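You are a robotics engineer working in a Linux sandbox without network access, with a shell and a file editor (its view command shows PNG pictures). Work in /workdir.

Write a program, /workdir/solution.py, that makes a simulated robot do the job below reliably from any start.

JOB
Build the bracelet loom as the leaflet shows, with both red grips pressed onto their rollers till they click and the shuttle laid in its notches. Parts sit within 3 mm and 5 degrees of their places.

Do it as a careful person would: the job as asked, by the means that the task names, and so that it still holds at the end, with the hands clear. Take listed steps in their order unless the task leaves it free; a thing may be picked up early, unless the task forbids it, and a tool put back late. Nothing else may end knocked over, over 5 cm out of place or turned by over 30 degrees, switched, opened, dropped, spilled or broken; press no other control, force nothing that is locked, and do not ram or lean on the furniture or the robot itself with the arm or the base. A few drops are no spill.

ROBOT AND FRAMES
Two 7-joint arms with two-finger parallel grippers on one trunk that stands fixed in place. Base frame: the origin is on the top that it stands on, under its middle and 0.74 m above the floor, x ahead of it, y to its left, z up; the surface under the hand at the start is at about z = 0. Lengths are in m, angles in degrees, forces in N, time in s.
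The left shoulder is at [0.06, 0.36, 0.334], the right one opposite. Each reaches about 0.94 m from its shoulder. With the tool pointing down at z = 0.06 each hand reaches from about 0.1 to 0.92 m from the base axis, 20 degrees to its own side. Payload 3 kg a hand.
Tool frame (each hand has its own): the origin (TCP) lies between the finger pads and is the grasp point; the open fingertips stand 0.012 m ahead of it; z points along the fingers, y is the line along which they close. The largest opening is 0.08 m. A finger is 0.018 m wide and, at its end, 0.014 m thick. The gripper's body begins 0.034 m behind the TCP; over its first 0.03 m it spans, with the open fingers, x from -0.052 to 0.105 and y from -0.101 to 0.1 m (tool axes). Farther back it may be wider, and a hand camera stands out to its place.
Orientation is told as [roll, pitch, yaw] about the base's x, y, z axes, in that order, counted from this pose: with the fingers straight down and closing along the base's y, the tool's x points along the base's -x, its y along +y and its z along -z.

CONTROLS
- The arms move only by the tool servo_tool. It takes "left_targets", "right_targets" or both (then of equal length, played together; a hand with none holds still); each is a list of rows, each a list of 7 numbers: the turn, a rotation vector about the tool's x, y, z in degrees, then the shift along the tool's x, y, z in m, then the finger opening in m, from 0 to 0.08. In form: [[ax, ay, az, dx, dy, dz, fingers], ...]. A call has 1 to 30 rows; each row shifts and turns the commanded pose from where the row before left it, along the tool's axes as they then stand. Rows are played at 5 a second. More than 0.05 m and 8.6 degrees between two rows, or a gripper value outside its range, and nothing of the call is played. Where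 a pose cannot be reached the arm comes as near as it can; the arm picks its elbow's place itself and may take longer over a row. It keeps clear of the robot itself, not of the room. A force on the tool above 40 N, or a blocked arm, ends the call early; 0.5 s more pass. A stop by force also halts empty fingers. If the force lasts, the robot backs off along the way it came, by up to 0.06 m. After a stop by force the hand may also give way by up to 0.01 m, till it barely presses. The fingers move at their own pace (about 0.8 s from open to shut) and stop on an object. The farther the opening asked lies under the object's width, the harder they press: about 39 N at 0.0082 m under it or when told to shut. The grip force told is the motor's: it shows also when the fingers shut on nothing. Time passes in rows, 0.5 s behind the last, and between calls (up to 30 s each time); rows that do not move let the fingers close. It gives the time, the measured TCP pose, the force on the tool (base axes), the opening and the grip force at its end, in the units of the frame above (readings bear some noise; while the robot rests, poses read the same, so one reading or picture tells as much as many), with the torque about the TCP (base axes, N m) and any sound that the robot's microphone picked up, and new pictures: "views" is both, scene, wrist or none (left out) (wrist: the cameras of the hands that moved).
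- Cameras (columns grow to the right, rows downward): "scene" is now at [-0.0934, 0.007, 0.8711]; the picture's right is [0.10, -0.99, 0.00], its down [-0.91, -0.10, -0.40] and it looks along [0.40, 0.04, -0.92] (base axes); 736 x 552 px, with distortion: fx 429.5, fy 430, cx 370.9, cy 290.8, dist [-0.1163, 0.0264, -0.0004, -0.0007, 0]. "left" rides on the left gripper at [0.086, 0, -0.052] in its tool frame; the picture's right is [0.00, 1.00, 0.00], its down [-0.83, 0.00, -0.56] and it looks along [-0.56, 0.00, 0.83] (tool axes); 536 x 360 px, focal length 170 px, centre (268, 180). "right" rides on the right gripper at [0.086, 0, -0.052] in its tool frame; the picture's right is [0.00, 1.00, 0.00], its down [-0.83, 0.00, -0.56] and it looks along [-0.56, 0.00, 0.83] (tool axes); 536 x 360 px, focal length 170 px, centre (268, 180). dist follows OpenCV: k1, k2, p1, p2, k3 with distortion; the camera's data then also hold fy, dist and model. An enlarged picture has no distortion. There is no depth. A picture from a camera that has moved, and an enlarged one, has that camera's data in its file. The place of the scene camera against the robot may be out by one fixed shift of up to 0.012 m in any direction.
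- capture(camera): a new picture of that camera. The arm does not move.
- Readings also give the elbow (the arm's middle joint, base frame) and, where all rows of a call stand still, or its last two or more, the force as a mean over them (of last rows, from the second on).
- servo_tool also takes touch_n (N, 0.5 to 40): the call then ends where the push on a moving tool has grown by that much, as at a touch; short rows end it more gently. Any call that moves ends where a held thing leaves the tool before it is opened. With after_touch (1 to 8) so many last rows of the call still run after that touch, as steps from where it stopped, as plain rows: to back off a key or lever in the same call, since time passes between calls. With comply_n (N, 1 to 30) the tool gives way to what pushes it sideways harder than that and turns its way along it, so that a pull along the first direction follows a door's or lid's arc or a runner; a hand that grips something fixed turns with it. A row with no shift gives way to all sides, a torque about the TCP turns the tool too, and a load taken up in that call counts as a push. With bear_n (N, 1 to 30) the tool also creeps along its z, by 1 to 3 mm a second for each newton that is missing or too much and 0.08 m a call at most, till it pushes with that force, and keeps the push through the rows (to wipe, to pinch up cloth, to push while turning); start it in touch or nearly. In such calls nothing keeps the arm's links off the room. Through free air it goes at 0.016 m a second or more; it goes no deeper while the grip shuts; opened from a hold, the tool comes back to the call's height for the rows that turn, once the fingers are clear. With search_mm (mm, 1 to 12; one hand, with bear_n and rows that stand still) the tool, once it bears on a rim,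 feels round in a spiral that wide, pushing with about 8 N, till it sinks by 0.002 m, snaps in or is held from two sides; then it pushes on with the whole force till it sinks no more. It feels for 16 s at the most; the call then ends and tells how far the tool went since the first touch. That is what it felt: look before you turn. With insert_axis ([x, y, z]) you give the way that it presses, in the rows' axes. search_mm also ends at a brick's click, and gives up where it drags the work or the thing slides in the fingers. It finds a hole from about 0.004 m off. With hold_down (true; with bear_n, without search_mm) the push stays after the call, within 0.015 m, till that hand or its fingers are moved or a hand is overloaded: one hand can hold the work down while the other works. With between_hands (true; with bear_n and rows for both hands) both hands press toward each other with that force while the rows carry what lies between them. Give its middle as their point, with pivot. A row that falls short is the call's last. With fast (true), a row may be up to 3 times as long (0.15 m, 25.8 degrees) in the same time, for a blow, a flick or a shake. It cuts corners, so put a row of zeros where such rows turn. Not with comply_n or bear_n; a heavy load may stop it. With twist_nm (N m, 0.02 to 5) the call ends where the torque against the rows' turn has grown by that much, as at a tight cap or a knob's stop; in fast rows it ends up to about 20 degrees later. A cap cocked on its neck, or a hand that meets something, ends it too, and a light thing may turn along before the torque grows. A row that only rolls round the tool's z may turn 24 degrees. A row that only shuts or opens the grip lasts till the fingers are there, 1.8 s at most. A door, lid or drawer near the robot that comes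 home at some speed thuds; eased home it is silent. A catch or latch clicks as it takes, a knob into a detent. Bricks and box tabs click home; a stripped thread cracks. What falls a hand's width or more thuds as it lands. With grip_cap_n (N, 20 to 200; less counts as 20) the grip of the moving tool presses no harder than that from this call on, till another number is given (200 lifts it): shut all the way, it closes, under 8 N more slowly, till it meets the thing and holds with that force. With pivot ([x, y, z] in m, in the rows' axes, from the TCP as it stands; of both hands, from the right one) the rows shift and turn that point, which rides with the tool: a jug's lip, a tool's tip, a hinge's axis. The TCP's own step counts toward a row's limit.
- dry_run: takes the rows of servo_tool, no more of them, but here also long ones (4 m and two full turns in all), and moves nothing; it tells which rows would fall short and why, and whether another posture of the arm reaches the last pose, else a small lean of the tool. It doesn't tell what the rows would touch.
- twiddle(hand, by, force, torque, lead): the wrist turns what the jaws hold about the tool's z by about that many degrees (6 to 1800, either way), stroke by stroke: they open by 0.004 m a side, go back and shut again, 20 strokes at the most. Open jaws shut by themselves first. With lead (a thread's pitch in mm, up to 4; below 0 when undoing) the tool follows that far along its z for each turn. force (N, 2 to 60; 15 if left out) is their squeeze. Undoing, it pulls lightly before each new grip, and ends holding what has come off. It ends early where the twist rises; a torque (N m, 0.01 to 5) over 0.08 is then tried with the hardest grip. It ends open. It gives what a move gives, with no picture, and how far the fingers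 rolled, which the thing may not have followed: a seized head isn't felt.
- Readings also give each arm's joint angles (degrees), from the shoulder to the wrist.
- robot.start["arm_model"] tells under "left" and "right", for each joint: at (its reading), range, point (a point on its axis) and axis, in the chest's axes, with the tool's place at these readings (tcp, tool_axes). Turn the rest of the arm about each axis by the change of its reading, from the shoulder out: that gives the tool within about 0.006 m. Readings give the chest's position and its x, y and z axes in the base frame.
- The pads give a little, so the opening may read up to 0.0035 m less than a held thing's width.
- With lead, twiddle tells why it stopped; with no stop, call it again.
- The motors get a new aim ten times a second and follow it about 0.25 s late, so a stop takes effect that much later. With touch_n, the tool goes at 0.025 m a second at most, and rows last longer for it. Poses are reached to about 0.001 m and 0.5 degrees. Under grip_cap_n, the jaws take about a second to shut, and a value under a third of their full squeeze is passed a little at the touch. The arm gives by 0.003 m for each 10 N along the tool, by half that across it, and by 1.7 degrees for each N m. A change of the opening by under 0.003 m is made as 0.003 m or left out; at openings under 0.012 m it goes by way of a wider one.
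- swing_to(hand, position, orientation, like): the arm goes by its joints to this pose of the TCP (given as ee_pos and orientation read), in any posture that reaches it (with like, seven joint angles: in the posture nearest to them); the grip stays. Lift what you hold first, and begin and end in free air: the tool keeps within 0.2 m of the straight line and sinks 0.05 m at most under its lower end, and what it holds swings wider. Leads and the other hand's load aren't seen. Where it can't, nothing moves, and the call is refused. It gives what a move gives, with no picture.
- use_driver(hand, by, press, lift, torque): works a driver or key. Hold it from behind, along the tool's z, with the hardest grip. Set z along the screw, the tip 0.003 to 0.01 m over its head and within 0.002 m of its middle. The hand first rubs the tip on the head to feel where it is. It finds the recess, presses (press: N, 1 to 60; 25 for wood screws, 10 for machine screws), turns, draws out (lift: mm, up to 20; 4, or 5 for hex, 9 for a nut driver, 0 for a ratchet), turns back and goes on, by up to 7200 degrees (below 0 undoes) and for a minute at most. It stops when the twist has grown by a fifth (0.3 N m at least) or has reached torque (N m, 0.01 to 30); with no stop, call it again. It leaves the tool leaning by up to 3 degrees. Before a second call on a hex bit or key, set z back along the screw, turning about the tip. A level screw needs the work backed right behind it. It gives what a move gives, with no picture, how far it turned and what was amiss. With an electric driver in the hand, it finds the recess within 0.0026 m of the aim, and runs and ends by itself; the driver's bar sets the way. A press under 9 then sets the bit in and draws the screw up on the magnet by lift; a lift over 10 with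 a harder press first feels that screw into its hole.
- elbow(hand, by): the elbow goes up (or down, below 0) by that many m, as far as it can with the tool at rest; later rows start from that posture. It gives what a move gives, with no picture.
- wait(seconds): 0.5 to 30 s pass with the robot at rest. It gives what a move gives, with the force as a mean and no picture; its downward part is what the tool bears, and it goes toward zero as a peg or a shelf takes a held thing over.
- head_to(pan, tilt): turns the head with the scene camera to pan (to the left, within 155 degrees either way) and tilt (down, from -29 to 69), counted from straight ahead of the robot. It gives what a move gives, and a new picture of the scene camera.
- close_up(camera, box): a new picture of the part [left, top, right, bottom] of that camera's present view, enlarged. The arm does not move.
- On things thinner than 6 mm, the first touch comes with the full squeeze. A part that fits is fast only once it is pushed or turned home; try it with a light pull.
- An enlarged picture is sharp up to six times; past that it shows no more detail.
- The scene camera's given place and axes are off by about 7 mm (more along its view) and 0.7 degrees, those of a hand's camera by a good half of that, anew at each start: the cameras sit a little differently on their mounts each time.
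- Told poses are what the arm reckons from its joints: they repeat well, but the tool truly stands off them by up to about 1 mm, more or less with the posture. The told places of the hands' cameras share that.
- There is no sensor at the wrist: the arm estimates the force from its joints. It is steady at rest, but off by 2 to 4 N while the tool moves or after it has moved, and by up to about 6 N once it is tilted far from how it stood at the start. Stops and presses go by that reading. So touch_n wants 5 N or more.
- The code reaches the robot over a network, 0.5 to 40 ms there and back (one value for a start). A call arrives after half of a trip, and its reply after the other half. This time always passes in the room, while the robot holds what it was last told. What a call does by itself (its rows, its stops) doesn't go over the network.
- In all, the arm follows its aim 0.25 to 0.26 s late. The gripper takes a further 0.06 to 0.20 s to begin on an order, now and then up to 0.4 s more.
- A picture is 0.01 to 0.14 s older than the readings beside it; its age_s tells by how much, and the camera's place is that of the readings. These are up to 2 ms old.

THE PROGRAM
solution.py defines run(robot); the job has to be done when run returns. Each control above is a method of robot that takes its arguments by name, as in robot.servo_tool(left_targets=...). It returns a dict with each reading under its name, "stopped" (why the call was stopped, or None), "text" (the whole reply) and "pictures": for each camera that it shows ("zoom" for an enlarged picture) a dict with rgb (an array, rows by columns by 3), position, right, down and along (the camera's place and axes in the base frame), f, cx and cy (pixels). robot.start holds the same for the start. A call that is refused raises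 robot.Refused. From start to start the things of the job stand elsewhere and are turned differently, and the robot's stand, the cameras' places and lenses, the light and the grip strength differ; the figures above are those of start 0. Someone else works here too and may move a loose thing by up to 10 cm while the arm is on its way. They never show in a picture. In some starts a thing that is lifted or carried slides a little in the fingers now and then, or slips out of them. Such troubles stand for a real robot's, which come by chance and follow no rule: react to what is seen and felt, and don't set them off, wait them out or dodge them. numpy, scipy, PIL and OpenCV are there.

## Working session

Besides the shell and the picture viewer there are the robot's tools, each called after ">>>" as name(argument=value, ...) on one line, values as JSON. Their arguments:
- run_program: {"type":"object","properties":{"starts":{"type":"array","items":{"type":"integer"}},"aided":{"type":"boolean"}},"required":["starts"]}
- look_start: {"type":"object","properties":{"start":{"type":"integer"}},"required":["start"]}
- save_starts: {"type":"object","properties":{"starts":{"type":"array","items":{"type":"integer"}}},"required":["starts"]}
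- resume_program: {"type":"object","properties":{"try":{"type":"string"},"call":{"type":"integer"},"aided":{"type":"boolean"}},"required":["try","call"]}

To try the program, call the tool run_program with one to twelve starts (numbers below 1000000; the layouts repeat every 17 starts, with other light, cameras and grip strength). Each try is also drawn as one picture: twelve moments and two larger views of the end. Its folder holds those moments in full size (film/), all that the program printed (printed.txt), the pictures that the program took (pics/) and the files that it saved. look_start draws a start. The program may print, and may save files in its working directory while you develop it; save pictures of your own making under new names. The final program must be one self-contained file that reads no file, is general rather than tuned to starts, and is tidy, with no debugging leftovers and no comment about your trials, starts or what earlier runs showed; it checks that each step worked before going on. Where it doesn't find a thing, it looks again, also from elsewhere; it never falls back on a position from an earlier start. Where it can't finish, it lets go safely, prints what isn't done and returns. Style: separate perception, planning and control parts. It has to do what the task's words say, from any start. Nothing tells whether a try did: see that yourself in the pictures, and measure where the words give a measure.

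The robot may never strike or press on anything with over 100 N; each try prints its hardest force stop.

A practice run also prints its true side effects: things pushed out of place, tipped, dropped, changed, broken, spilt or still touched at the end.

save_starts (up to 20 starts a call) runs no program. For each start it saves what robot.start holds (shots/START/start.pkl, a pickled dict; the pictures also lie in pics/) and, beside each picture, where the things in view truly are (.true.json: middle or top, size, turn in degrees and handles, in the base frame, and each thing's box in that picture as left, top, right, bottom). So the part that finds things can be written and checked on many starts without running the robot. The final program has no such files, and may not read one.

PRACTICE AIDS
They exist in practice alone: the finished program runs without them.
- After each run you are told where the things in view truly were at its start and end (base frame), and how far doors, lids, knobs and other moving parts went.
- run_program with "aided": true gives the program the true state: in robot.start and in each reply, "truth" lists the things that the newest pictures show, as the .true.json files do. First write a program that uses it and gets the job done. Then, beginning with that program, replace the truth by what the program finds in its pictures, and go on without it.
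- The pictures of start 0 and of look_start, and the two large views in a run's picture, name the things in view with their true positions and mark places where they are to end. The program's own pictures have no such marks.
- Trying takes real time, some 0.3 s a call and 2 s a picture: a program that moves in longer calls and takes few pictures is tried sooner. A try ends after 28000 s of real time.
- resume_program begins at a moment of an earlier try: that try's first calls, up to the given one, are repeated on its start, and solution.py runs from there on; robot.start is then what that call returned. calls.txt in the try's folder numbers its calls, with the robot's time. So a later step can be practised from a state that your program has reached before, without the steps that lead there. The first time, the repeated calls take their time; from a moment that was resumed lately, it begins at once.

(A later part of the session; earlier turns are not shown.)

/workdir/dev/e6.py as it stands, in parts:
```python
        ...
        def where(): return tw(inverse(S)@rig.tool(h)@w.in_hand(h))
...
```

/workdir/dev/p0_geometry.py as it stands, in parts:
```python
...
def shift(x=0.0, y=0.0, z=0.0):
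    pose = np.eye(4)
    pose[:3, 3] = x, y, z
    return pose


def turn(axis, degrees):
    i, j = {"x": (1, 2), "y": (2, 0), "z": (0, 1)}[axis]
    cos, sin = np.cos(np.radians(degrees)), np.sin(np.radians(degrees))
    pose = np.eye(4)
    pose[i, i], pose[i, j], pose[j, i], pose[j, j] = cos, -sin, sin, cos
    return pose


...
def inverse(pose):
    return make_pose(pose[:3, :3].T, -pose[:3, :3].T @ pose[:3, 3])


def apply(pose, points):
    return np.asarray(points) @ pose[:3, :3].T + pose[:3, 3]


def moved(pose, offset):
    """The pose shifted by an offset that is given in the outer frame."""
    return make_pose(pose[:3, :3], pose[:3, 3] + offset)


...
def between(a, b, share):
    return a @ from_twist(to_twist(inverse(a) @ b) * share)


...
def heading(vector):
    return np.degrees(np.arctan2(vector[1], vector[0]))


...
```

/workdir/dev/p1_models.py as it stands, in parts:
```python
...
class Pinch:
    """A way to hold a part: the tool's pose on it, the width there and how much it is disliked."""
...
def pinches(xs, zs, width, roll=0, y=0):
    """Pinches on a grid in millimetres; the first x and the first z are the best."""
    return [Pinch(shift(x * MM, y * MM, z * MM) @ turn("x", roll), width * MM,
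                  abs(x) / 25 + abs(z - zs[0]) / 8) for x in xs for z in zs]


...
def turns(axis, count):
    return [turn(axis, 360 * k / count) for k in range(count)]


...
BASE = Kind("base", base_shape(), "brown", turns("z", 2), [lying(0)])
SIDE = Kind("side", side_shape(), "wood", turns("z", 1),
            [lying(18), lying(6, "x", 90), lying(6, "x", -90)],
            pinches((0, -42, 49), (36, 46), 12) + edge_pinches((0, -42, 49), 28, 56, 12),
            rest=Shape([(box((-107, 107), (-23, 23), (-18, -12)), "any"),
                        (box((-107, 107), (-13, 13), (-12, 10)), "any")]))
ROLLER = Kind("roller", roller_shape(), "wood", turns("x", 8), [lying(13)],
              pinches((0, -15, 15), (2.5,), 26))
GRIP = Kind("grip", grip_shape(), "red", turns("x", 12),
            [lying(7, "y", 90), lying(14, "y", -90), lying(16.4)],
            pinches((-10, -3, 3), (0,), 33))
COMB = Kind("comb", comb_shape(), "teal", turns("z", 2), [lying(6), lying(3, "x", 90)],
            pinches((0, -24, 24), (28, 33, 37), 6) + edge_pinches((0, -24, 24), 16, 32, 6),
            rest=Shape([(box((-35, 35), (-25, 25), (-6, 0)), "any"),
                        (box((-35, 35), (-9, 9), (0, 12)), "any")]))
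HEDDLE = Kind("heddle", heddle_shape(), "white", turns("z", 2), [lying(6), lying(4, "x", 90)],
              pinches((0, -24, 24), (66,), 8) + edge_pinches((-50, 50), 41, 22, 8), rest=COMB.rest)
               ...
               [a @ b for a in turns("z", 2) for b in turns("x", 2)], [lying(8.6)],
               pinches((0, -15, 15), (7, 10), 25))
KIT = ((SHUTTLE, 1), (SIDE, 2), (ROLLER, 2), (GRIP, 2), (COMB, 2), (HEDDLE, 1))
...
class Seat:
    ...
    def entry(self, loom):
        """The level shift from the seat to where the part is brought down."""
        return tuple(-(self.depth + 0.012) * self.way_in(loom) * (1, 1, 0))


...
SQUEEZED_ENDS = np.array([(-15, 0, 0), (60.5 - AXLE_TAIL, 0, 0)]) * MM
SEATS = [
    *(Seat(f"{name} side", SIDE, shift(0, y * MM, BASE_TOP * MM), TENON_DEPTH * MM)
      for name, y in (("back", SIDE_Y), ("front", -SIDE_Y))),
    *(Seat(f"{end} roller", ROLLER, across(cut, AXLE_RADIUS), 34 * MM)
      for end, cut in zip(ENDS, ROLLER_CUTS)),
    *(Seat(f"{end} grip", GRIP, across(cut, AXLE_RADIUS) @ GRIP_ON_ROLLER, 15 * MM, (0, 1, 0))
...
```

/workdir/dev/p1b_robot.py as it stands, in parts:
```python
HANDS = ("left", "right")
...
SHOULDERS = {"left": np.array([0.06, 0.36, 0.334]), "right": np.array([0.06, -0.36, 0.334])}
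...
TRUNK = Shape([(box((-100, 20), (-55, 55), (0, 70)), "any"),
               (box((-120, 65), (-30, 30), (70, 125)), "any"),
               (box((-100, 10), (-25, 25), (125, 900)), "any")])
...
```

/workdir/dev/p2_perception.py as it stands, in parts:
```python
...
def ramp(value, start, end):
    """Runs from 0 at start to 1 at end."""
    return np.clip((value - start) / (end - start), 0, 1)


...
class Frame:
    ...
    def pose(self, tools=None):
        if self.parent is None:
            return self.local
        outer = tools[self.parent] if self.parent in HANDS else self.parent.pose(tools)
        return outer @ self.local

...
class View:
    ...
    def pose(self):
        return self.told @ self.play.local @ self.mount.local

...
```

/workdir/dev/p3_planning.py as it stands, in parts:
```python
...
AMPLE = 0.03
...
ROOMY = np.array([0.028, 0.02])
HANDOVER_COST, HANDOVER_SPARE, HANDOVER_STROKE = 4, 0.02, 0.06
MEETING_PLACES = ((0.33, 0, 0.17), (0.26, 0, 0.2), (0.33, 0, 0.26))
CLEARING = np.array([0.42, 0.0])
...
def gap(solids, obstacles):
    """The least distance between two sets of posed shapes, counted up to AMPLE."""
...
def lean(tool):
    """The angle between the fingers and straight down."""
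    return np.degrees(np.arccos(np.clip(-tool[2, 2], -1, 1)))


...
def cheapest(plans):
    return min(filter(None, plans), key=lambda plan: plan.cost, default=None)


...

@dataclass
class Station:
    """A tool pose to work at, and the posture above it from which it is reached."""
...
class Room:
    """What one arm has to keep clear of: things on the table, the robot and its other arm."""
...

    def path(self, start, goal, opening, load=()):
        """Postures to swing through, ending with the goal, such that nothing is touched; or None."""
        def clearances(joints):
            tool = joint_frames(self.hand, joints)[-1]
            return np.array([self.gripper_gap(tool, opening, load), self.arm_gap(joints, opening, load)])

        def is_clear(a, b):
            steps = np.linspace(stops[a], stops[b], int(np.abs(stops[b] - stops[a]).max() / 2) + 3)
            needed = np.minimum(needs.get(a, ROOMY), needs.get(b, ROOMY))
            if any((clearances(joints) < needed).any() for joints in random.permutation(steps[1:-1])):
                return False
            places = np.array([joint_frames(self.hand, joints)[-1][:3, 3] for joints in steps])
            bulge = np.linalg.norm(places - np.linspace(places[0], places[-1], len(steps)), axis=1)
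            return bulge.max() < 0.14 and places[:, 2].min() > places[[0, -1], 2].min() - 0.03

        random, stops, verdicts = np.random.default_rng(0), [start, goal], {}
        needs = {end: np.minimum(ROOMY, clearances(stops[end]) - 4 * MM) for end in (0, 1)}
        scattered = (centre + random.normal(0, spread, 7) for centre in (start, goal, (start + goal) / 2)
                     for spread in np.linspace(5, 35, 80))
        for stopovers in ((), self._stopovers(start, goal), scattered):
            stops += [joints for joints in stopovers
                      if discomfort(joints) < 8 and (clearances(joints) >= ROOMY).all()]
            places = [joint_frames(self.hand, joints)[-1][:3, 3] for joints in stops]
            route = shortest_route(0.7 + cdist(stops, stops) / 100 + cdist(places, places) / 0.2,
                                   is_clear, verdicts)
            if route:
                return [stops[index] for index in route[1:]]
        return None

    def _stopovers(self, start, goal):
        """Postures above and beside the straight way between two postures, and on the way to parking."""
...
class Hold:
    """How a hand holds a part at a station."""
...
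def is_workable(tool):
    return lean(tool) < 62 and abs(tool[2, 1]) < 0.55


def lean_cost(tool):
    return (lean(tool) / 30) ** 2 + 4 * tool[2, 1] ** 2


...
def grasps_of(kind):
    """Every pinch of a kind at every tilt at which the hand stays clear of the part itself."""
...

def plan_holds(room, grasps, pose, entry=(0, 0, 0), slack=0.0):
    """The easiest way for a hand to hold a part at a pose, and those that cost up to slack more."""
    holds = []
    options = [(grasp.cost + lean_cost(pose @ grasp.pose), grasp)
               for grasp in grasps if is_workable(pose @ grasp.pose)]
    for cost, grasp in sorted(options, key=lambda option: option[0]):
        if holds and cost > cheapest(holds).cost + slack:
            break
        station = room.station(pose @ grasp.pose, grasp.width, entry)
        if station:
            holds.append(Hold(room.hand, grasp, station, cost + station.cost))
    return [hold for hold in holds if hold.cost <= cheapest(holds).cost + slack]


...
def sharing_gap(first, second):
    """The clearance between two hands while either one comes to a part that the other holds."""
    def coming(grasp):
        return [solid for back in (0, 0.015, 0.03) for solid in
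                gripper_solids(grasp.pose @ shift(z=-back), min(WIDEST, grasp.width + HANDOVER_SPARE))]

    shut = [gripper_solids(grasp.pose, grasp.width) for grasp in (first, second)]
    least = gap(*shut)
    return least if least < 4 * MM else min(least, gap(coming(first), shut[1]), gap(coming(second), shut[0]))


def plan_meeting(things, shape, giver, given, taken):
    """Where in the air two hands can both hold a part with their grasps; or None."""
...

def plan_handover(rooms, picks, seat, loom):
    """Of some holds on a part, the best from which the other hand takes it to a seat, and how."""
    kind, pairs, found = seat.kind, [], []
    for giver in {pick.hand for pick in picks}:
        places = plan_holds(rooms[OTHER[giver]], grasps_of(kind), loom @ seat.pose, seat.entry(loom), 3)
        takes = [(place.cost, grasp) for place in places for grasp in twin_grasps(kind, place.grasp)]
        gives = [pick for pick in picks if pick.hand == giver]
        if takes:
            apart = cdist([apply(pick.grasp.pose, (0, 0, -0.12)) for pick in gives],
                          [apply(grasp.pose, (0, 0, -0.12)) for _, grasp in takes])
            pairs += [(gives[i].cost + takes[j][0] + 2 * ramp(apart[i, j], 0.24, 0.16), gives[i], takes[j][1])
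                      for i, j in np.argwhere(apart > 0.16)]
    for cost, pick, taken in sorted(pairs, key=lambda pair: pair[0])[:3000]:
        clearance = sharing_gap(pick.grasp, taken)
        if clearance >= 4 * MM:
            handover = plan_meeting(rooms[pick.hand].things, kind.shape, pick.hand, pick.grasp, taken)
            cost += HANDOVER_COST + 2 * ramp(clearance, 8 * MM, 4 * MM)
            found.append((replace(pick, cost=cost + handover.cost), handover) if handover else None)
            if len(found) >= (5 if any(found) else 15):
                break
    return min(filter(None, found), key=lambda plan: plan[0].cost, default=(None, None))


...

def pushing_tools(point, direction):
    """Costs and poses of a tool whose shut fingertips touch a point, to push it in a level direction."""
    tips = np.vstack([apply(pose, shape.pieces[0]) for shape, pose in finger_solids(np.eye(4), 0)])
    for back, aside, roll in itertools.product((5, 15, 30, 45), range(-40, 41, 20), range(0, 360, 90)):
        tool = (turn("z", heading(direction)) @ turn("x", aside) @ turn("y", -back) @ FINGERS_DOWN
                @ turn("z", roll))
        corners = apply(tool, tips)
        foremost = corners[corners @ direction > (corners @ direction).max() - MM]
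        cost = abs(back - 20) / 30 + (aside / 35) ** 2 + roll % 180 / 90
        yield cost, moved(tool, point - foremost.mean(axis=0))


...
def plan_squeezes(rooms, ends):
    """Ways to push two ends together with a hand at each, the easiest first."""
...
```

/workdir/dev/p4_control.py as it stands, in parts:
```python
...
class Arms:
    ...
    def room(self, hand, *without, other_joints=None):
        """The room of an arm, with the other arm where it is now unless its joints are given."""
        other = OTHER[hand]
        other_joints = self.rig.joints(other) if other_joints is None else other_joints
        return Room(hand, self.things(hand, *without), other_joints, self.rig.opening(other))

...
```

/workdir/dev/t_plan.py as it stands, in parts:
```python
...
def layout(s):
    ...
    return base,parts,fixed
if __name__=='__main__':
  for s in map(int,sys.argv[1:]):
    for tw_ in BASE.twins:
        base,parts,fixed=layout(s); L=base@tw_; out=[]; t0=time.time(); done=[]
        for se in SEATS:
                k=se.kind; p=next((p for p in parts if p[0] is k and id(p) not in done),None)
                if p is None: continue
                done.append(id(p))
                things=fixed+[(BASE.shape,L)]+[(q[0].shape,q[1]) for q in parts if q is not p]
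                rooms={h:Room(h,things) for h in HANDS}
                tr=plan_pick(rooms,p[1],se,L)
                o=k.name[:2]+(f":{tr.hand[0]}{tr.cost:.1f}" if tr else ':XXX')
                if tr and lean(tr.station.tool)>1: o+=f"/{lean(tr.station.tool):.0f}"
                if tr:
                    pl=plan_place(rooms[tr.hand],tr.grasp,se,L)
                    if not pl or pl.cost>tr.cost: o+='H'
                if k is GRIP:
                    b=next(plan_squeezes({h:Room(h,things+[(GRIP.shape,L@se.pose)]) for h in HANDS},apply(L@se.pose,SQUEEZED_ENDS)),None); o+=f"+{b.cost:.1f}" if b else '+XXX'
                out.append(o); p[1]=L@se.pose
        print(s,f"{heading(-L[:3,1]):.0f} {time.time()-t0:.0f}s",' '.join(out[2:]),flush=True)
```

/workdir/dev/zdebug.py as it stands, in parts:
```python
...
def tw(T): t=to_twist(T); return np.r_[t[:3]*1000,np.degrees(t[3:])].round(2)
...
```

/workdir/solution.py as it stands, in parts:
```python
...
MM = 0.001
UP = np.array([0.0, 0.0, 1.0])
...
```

```bash
cd /workdir; python - <<'EOF'
s=open('dev/p1_models.py').read()
s=s.replace("pinches((0, -15, 15), (2.5,), 26)","pinches((0, -14, 14, -27, 27), (2.5,), 26)")
s=s.replace("pinches((0, -15, 15), (7, 10), 25)","pinches((0, -20, 20, -45, 45, -62, 62), (7, 10), 25)")
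open('dev/p1_models.py','w').write(s)
EOF
cat > /tmp/t3.py <<'EOF'
exec(open('dev/t_plan.py').read().split("if __name__")[0])
for s in map(int,sys.argv[1:]):
    base,parts,fixed=layout(s); things=fixed+[(k.shape,T) for k,T in parts if k in(COMB,HEDDLE)]
    for dx,dy,r in ((0,0,0),(.045,0,0),(.032,.032,0),(.045,0,20),(.045,0,-20),(.09,0,0),(.07,.05,0)):
      out=[]
      for tw_ in BASE.twins:
        L=shift(dx,dy)@base@tw_@turn('z',r); built=[(BASE.shape,L)]; o=''
        for se in SEATS[:6]:
            rooms={h:Room(h,things+built) for h in HANDS}; built.append((se.kind.shape,L@se.pose))
            if se.kind is SIDE or apply(L,(se.pose[0,3],0,0))[0]>L[0,3]: continue
            c=cheapest(x for h in HANDS for x in plan_holds(rooms[h],grasps_of(se.kind),L@se.pose,se.entry(L))); o+=f" {c.cost:4.1f}" if c else '  XXX'
            if se.kind is GRIP:
                c=next(plan_squeezes({h:Room(h,things+built) for h in HANDS},apply(L@se.pose,SQUEEZED_ENDS)),None); o+=f" {c.cost:4.1f}" if c else '  XXX'
        out.append(o)
      print(s,f"{dx:5} {dy:5} {r:3}",' |'.join(out),'gap',round(gap([(BASE.shape,L)],fixed+[(k.shape,T) for k,T in parts])*1000),flush=True)
EOF
export OMP_NUM_THREADS=1; (timeout 560 python /tmp/t3.py 0 4 6  > /tmp/p1.txt 2>&1 &) ; timeout 560 python /tmp/t3.py 9 10 12 > /tmp/p2.txt 2>&1; sleep 5; paste /tmp/p1.txt /tmp/p2.txt
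```

```text
0     0     0   0   1.8  0.9  4.7 |  1.8  5.8  4.1 gap 30	9     0     0   0   0.3  0.7  4.8 |  0.3  XXX  XXX gap 30
0 0.045     0   0   1.5  0.7  2.8 |  1.5  3.8  2.9 gap 30	9 0.045     0   0   0.3  0.7  3.5 |  0.3  1.4  3.2 gap 30
0 0.032 0.032   0   0.5  0.7  4.6 |  0.5  4.2  3.4 gap 11	9 0.032 0.032   0   0.3  0.6  3.2 |  0.3  2.1  5.3 gap 17
0 0.045     0  20   3.5  3.8  2.8 |  3.5  0.7  3.7 gap 16	9 0.045     0  20   0.3  0.6  1.4 |  0.3  0.9  1.9 gap 28
0 0.045     0 -20   0.3  0.7  3.6 |  0.3  4.3  3.4 gap 19	9 0.045     0 -20   0.3  0.7  3.9 |  0.3  XXX  4.5 gap 30
0  0.09     0   0   0.2  0.7  2.2 |  0.2  0.6  2.1 gap 30	9  0.09     0   0   0.2  0.7  1.4 |  0.2  0.7  2.4 gap 14
0  0.07  0.05   0   0.3  0.7  2.5 |  0.3  1.1  2.4 gap 20	9  0.07  0.05   0   0.2  0.6  1.9 |  0.2  1.4  2.2 gap 0
4     0     0   0   0.6  2.0  XXX |  0.6  XXX  XXX gap 30	10     0     0   0   0.9  0.7  XXX |  0.9  XXX  XXX gap 22
4 0.045     0   0   0.3  1.1  XXX |  0.3  2.2  XXX gap -7	10 0.045     0   0   0.5  0.7  3.7 |  0.5  XXX  4.1 gap 17
4 0.032 0.032   0   0.3  2.4  XXX |  0.3  1.7  XXX gap -1	10 0.032 0.032   0   1.0  0.7  4.2 |  1.0  XXX  3.4 gap 2
4 0.045     0  20   0.8  0.9  3.1 |  0.8  3.9  3.2 gap -6	10 0.045     0  20   0.3  0.7  2.3 |  0.3  1.5  4.3 gap -4
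4 0.045     0 -20   0.3  3.5  XXX |  0.3  XXX  XXX gap 0	10 0.045     0 -20   3.5  0.7  3.2 |  3.5  2.2  2.9 gap 10
4  0.09     0   0   0.3  0.7  2.7 |  0.3  0.9  2.8 gap -8	10  0.09     0   0   0.2  0.7  2.0 |  0.2  1.1  1.9 gap 9
4  0.07  0.05   0   0.3  3.5  3.7 |  0.3  0.7  3.9 gap -6	10  0.07  0.05   0   0.6  0.6  2.8 |  0.6  3.6  2.9 gap -9
6     0     0   0   XXX  0.9  3.3 |  XXX  3.9  3.1 gap 24	12     0     0   0   0.9  XXX  XXX |  0.9  XXX  XXX gap 30
6 0.045     0   0   0.2  0.6  2.4 |  0.2  0.9  2.7 gap 16	12 0.045     0   0   0.3  XXX  4.4 |  0.3  1.6  4.4 gap 3
6 0.032 0.032   0   0.6  0.6  2.7 |  0.6  0.9  2.9 gap 30	12 0.032 0.032   0   0.8  XXX  XXX |  0.8  1.0  XXX gap 13
6 0.045     0  20   0.2  0.6  2.7 |  0.2  1.2  2.8 gap 16	12 0.045     0  20   0.3  1.3  XXX |  0.3  3.9  3.4 gap 11
6 0.045     0 -20   0.2  1.0  2.1 |  0.2  0.7  1.7 gap 30	12 0.045     0 -20   1.7  2.4  XXX |  1.7  0.9  XXX gap 8
6  0.09     0   0   0.2  0.6  1.7 |  0.2  0.6  1.7 gap 0	12  0.09     0   0   0.3  1.1  3.4 |  0.3  0.7  3.4 gap -6
6  0.07  0.05   0   0.2  0.6  2.4 |  0.2  0.7  2.4 gap 18	12  0.07  0.05   0   0.7  3.6  3.7 |  0.7  0.7  4.2 gap 10
```

```bash
cd /workdir; python - <<'EOF'
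s=open('dev/p3_planning.py').read()
s=s.replace('''    def path(self, start, goal, opening, load=()):
        """Postures to swing through, ending with the goal, such that nothing is touched; or None."""''','''    def path(self, start, goal, opening, load, effort):
        """Postures to swing through, ending with the goal, such that nothing is touched; or None.

        An effort of 1 tries the straight way only, 2 also plain detours, 3 also random ones.
        """''').replace("for stopovers in ((), self._stopovers(start, goal), scattered):","for stopovers in ((), self._stopovers(start, goal), scattered)[:effort]:")
a=s.index("def plan_holds"); b=s.index("@dataclass\nclass Handover")
s=s[:a]+'''def rooms_among(things):
    return {hand: Room(hand, things) for hand in HANDS}


def plan_holds(room, grasps, pose, entry=(0, 0, 0), slack=0.0, limit=np.inf):
    """The easiest way for a hand to hold a part at a pose, and those that cost up to slack more."""
    holds = []
    options = [(grasp.cost + lean_cost(pose @ grasp.pose), grasp)
               for grasp in grasps if is_workable(pose @ grasp.pose)]
    for cost, grasp in sorted(options, key=lambda option: option[0]):
        station = room.station(pose @ grasp.pose, grasp.width, entry) if cost < limit else None
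        if station:
            holds.append(Hold(room.hand, grasp, station, cost + station.cost))
            limit = min(limit, holds[-1].cost + slack)
    return [hold for hold in holds if hold.cost <= limit]


def all_holds(rooms, kind, pose, entry=(0, 0, 0), slack=5.0):
    return [hold for room in rooms.values() for hold in plan_holds(room, grasps_of(kind), pose, entry, slack)]


def twin_grasps(kind, grasp):
    return [Pinch(twin @ grasp.pose, grasp.width, 0) for twin in kind.twins]


@dataclass
class Route:
    """How a part is taken and where it goes next: into its seat, onto the table or to the other hand.

    The cost is that of the whole way to the seat.
    """
    first: Hold
    cost: float
    place: Station = None
    seat: Seat = None
    stage: np.ndarray = None
    handover: "Handover" = None


def plan_carry(rooms, kind, holds, pose, entry=(0, 0, 0), limit=np.inf):
    """Of some holds on a part, the one with which the same hand gets it to a pose most easily."""
    best = None
    for hold in sorted(holds, key=lambda hold: hold.cost):
        grasps = twin_grasps(kind, hold.grasp) if hold.cost < limit else ()
        place = cheapest(plan_holds(rooms[hold.hand], grasps, pose, entry, limit=limit - hold.cost))
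        if place:
            limit = hold.cost + place.cost
            best = Route(hold, limit, place.station)
    return best


def free_spots(things, radius, count=3):
    """Places on the table, handy for both arms, with as much room round them as there is."""
    spots = np.array(list(itertools.product(np.arange(0.16, 0.5, 0.02), np.arange(-0.44, 0.45, 0.02), [0])))
    space = np.min([np.linalg.norm((spots - place)[:, :2], axis=1) - 0.16 for place in SHOULDERS.values()], axis=0)
    for shape, pose in [*things, (TRUNK, np.eye(4))]:
        corners = apply(pose, shape.corners)
        outline = cv2.convexHull(np.float32(corners[:, :2]))
        distances = [-cv2.pointPolygonTest(outline, tuple(spot[:2]), True) for spot in spots]
        space = np.minimum(space, np.array(distances) - 0.03 * (corners[:, 2].max() > 0.045))
    merits = np.where(space > radius + 0.012, np.minimum(space, radius + 0.07) - 0.1 * abs(spots[:, 1]), -np.inf)
    chosen = []
    while len(chosen) < count and merits.max() > -np.inf:
        chosen.append(spots[merits.argmax()])
        merits[np.linalg.norm(spots - chosen[-1], axis=1) < 0.15] = -np.inf
    return chosen


def plan_staging(rooms, kind, holds, onward, keep_off=()):
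    """Where to put a held part down so that it can be taken again with one of the onward holds."""
    best = None
    spots = free_spots([*rooms["left"].things, *keep_off], kind.shape.radius)
    for spot, lie, yaw in itertools.product(spots, kind.lies[::-1], turns("z", 8)):
        stage, limit = shift(*spot) @ yaw @ lie, best.cost - 0.3 if best else np.inf
        there = plan_carry(rooms, kind, holds, moved(stage, 2 * MM * UP), limit=limit)
        if there:
            again = plan_carry(rooms, kind, onward, stage, limit=limit - there.cost)
            cost = there.cost + (again.cost if again else DEAD_END_COST)
            best = cheapest([best, replace(there, cost=cost, stage=stage)])
    return best and replace(best, cost=best.cost + REGRASP_COST)


'''+s[b:]
a=s.index("def plan_handover"); b=s.index("def pushing_tools")
s=s[:a]+'''def plan_handover(rooms, kind, holds, onward):
    """How to pass a held part to the other hand so that it has one of the onward holds."""
    def wrist(grasp):
        return apply(grasp.pose, (0, 0, -0.12))

    pairs, routes = [], []
    for hold, place in itertools.product(holds, onward):
        for taken in twin_grasps(kind, place.grasp) if hold.hand != place.hand else ():
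            apart = np.linalg.norm(wrist(hold.grasp) - wrist(taken))
            if apart > 0.16:
                pairs.append((hold.cost + place.cost + 2 * ramp(apart, 0.24, 0.16), hold, taken))
    for cost, hold, taken in sorted(pairs, key=lambda pair: pair[0])[:3000]:
        clearance = sharing_gap(hold.grasp, taken)
        if clearance >= SHARING_GAP:
            meeting = plan_meeting(rooms[hold.hand].things, kind.shape, hold.hand, hold.grasp, taken)
            cost += REGRASP_COST + 2 * ramp(clearance, AMPLE, SHARING_GAP)
            routes.append(meeting and Route(hold, cost + meeting.cost, handover=meeting))
            if len(routes) >= (5 if any(routes) else 15):
                break
    return cheapest(routes)


def plan_route(rooms, holds, seat, loom):
    """The easiest way to a seat for a part that can be held in these ways; or None."""
    kind, goal, entry = seat.kind, loom @ seat.pose, seat.entry(loom)
    route = plan_carry(rooms, kind, holds, goal, entry)
    if holds and (not route or route.cost > REGRASP_COST + 4):
        regrasp = plan_handover if kind.rest else plan_staging
        route = cheapest([route, regrasp(rooms, kind, holds, all_holds(rooms, kind, goal, entry))])
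    return route and replace(route, seat=seat)


'''+s[b:]+'''

def loom_solids(loom, seats):
    return [(BASE.shape, loom), *((seat.kind.shape, loom @ seat.pose) for seat in seats)]


def building_cost(things, loom, limit):
    """How hard it is to fit the rollers and grips to a loom at a pose; counted up to a limit."""
    cost = 0.0
    seats = [seat for seat in SEATS if seat.kind in (ROLLER, GRIP)]
    for seat in sorted(seats, key=lambda seat: (loom @ seat.pose)[0, 3]):
        before, pose = loom_solids(loom, SEATS[:SEATS.index(seat)]), loom @ seat.pose
        plans = [cheapest(all_holds(rooms_among(things + before), seat.kind, pose, seat.entry(loom), 0))]
        if seat.kind is GRIP and plans[0]:
            rooms = rooms_among([*things, *before, (GRIP.shape, pose)])
            plans.append(next(plan_squeezes(rooms, apply(pose, SQUEEZED_ENDS)), None))
        cost += sum(plan.cost ** 2 / 2 if plan else 2 * DEAD_END_COST for plan in plans)
        if cost > limit:
            break
    return cost


def in_the_way(solids, start, end):
    """True if something stands where the base would slide from one pose to another."""
    return gap([(BASE.shape, between(start, end, share)) for share in (0.4, 0.7, 1)], solids) < 0.01


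@dataclass
class Site:
    """Which way round the loom is built on its base, and where it should stand for the rollers."""
    start: np.ndarray
    end: np.ndarray
    cost: float


def plan_sites(things, small_parts, base):
    """For each way round the best site; the base is only slid a little, where the arms need room."""
    toward = heading(CLEARING - base[:2, 3])
    slides = [(0, 0, 0), *itertools.product([SLIDE], (toward, toward - 35, toward + 35), (0, -20, 20))]
    for twin in BASE.twins:
        best = Site(base @ twin, base @ twin, np.inf)
        for length, direction, yaw in slides:
            end = moved(best.start @ turn("z", yaw), length * turn("z", direction)[:3, 0])
            cost = 0
            if length:
                if in_the_way([*things, (TRUNK, np.eye(4))], best.start, end):
                    continue
                cost = 4 + abs(yaw) / 20 + 3 * sum(in_the_way([part], best.start, end) for part in small_parts)
            if cost + 1 < best.cost:
                cost += building_cost(things, end, best.cost - cost)
                best = cheapest([best, Site(best.start, end, cost)])
        yield best
'''
s=s.replace("HANDOVER_COST, HANDOVER_SPARE, HANDOVER_STROKE = 4, 0.02, 0.06","SLIDE = 0.042\nREGRASP_COST, DEAD_END_COST = 3, 15\nSHARING_GAP, HANDOVER_SPARE, HANDOVER_STROKE = 0.008, 0.02, 0.06").replace("least if least < 4 * MM else","least if least < SHARING_GAP else")
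open('dev/p3_planning.py','w').write(s)
s=open('dev/t_plan.py').read()
s=s[:s.index("if __name__")]+'''if __name__=='__main__':
  for s in map(int,sys.argv[1:]):
    base,parts,fixed=layout(s); t0=time.time()
    sites=list(plan_sites(fixed+[(k.shape,T) for k,T in parts if k in(COMB,HEDDLE)],[(k.shape,T) for k,T in parts if not k.rest],base))
    print(s,f"{time.time()-t0:.0f}s",[(round(float(x.cost),1),tw(inverse(x.start)@x.end)[[0,1,5]].round().tolist()) for x in sites])
    for site in sites:
        base,parts,fixed=layout(s); L=site.end; out=[]; t0=time.time(); done=[]
        for se in SEATS:
                k=se.kind; p=next((p for p in parts if p[0] is k and id(p) not in done),None)
                if p is None: continue
                done.append(id(p))
                things=fixed+[(BASE.shape,L)]+[(q[0].shape,q[1]) for q in parts if q is not p]
                rooms=rooms_among(things)
                tr=plan_route(rooms,all_holds(rooms,k,p[1]),se,L)
                o=k.name[:2]+(f":{tr.first.hand[0]}{tr.cost:.1f}" if tr else ':XXX')
                if tr and lean(tr.first.station.tool)>1: o+=f"/{lean(tr.first.station.tool):.0f}"
                if tr: o+='S'*(tr.stage is not None)+'H'*bool(tr.handover)
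                out.append(o); p[1]=L@se.pose
        print('  ',f"{heading(-L[:3,1]):.0f} {time.time()-t0:.0f}s",' '.join(out[2:]),flush=True)
'''
open('dev/t_plan.py','w').write(s)
EOF
export OMP_NUM_THREADS=1; (timeout 570 python dev/t_plan.py 0 1 4 6  > /tmp/p1.txt 2>&1 &) ; timeout 570 python dev/t_plan.py 9 10 12 14 > /tmp/p2.txt 2>&1; sleep 5; cat /tmp/p1.txt /tmp/p2.txt
```

```text
0 71s [(9.8, [-36.0, -21.0, 0.0]), (16.0, [36.0, 21.0, -20.0])]
   86 18s ro:l0.6 ro:r2.5 gr:l7.3/30 gr:r9.5/45 co:l1.7 co:r2.2 he:r0.2 sh:r9.4/30S
   -114 11s ro:r1.1/15 ro:r0.7/15 gr:r19.1/15S gr:l6.6/45 co:l3.3 co:r2.0 he:r0.2 sh:XXX
1 3s [(1.7, [0.0, 0.0, 0.0]), (1.6, [0.0, 0.0, 0.0])]
   176 13s ro:r1.9/15 ro:r0.6 gr:r8.3/45 gr:l9.3/45 co:l1.9 co:l2.5 he:r0.1 sh:r3.1
   -4 10s ro:r3.1/15 ro:r0.2 gr:r18.7S gr:l19.0S co:l2.0 co:r2.2 he:r0.1 sh:r3.1
4 88s [(13.7, [-42.0, 6.0, 20.0]), (22.7, [42.0, -6.0, 20.0])]
   117 14s ro:r2.5 ro:r7.4/15S gr:XXX gr:l19.6S co:l2.0 co:l2.6 he:l0.8 sh:l3.4
   -63 14s ro:r9.5/15S ro:r1.5/15 gr:XXX gr:l19.7S co:l2.1 co:l2.5 he:l0.9 sh:r3.4
6 43s [(7.3, [41.0, -11.0, 0.0]), (7.4, [-41.0, 11.0, -20.0])]
   -80 13s ro:r0.7 ro:r0.9/15 gr:l6.7/30 gr:l19.1S co:l1.8 co:r2.0 he:r0.2 sh:r4.4
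   80 10s ro:r0.6 ro:r1.8/15 gr:l5.8/45 gr:r6.0/45 co:l1.7 co:r2.1 he:r0.2 sh:r4.4
9 68s [(8.1, [28.0, -31.0, 20.0]), (11.6, [-28.0, 31.0, 20.0])]
   -17 12s ro:l1.5 ro:r2.4 gr:l22.0/30S gr:r19.0/15S co:l1.9 co:l2.3 he:r0.2 sh:r3.8
   163 12s ro:l1.4 ro:r5.9 gr:l22.0/30S gr:r19.0/15S co:l1.9 co:l2.4 he:r0.2 sh:r3.8
10 57s [(7.9, [30.0, -30.0, 20.0]), (13.5, [-30.0, 30.0, 20.0])]
   -51 11s ro:l0.8 ro:l3.2/15 gr:l9.9S gr:r5.2/45 co:l1.9 co:r2.0 he:r0.2 sh:r2.0
   129 13s ro:l0.7 ro:l3.5/15 gr:r11.9S gr:r18.6S co:r1.5 co:l2.4 he:r0.2 sh:r2.1
12 80s [(31.3, [0.0, 0.0, 0.0]), (30.8, [42.0, -6.0, 20.0])]
   91 14s ro:r1.1/15 ro:r4.7/15 gr:l10.3/15S gr:r18.5S co:r6.4/30 co:l5.1 he:l1.3/15 sh:l5.9/15
   -69 10s ro:r4.6S ro:r0.8/15 gr:XXX gr:r5.7/45 co:r6.8/30 co:l4.8 he:l1.3/15 sh:r2.9
14 4s [(2.0, [0.0, 0.0, 0.0]), (1.9, [0.0, 0.0, 0.0])]
   -179 15s ro:l1.4/15 ro:r0.2 gr:r18.8S gr:l19.4S co:l2.2 co:l2.3 he:r0.2 sh:r5.4/15
   1 14s ro:l0.7 ro:r0.3 gr:r18.8S gr:l19.4S co:l1.8 co:l2.7 he:r0.3 sh:r5.4/15
```

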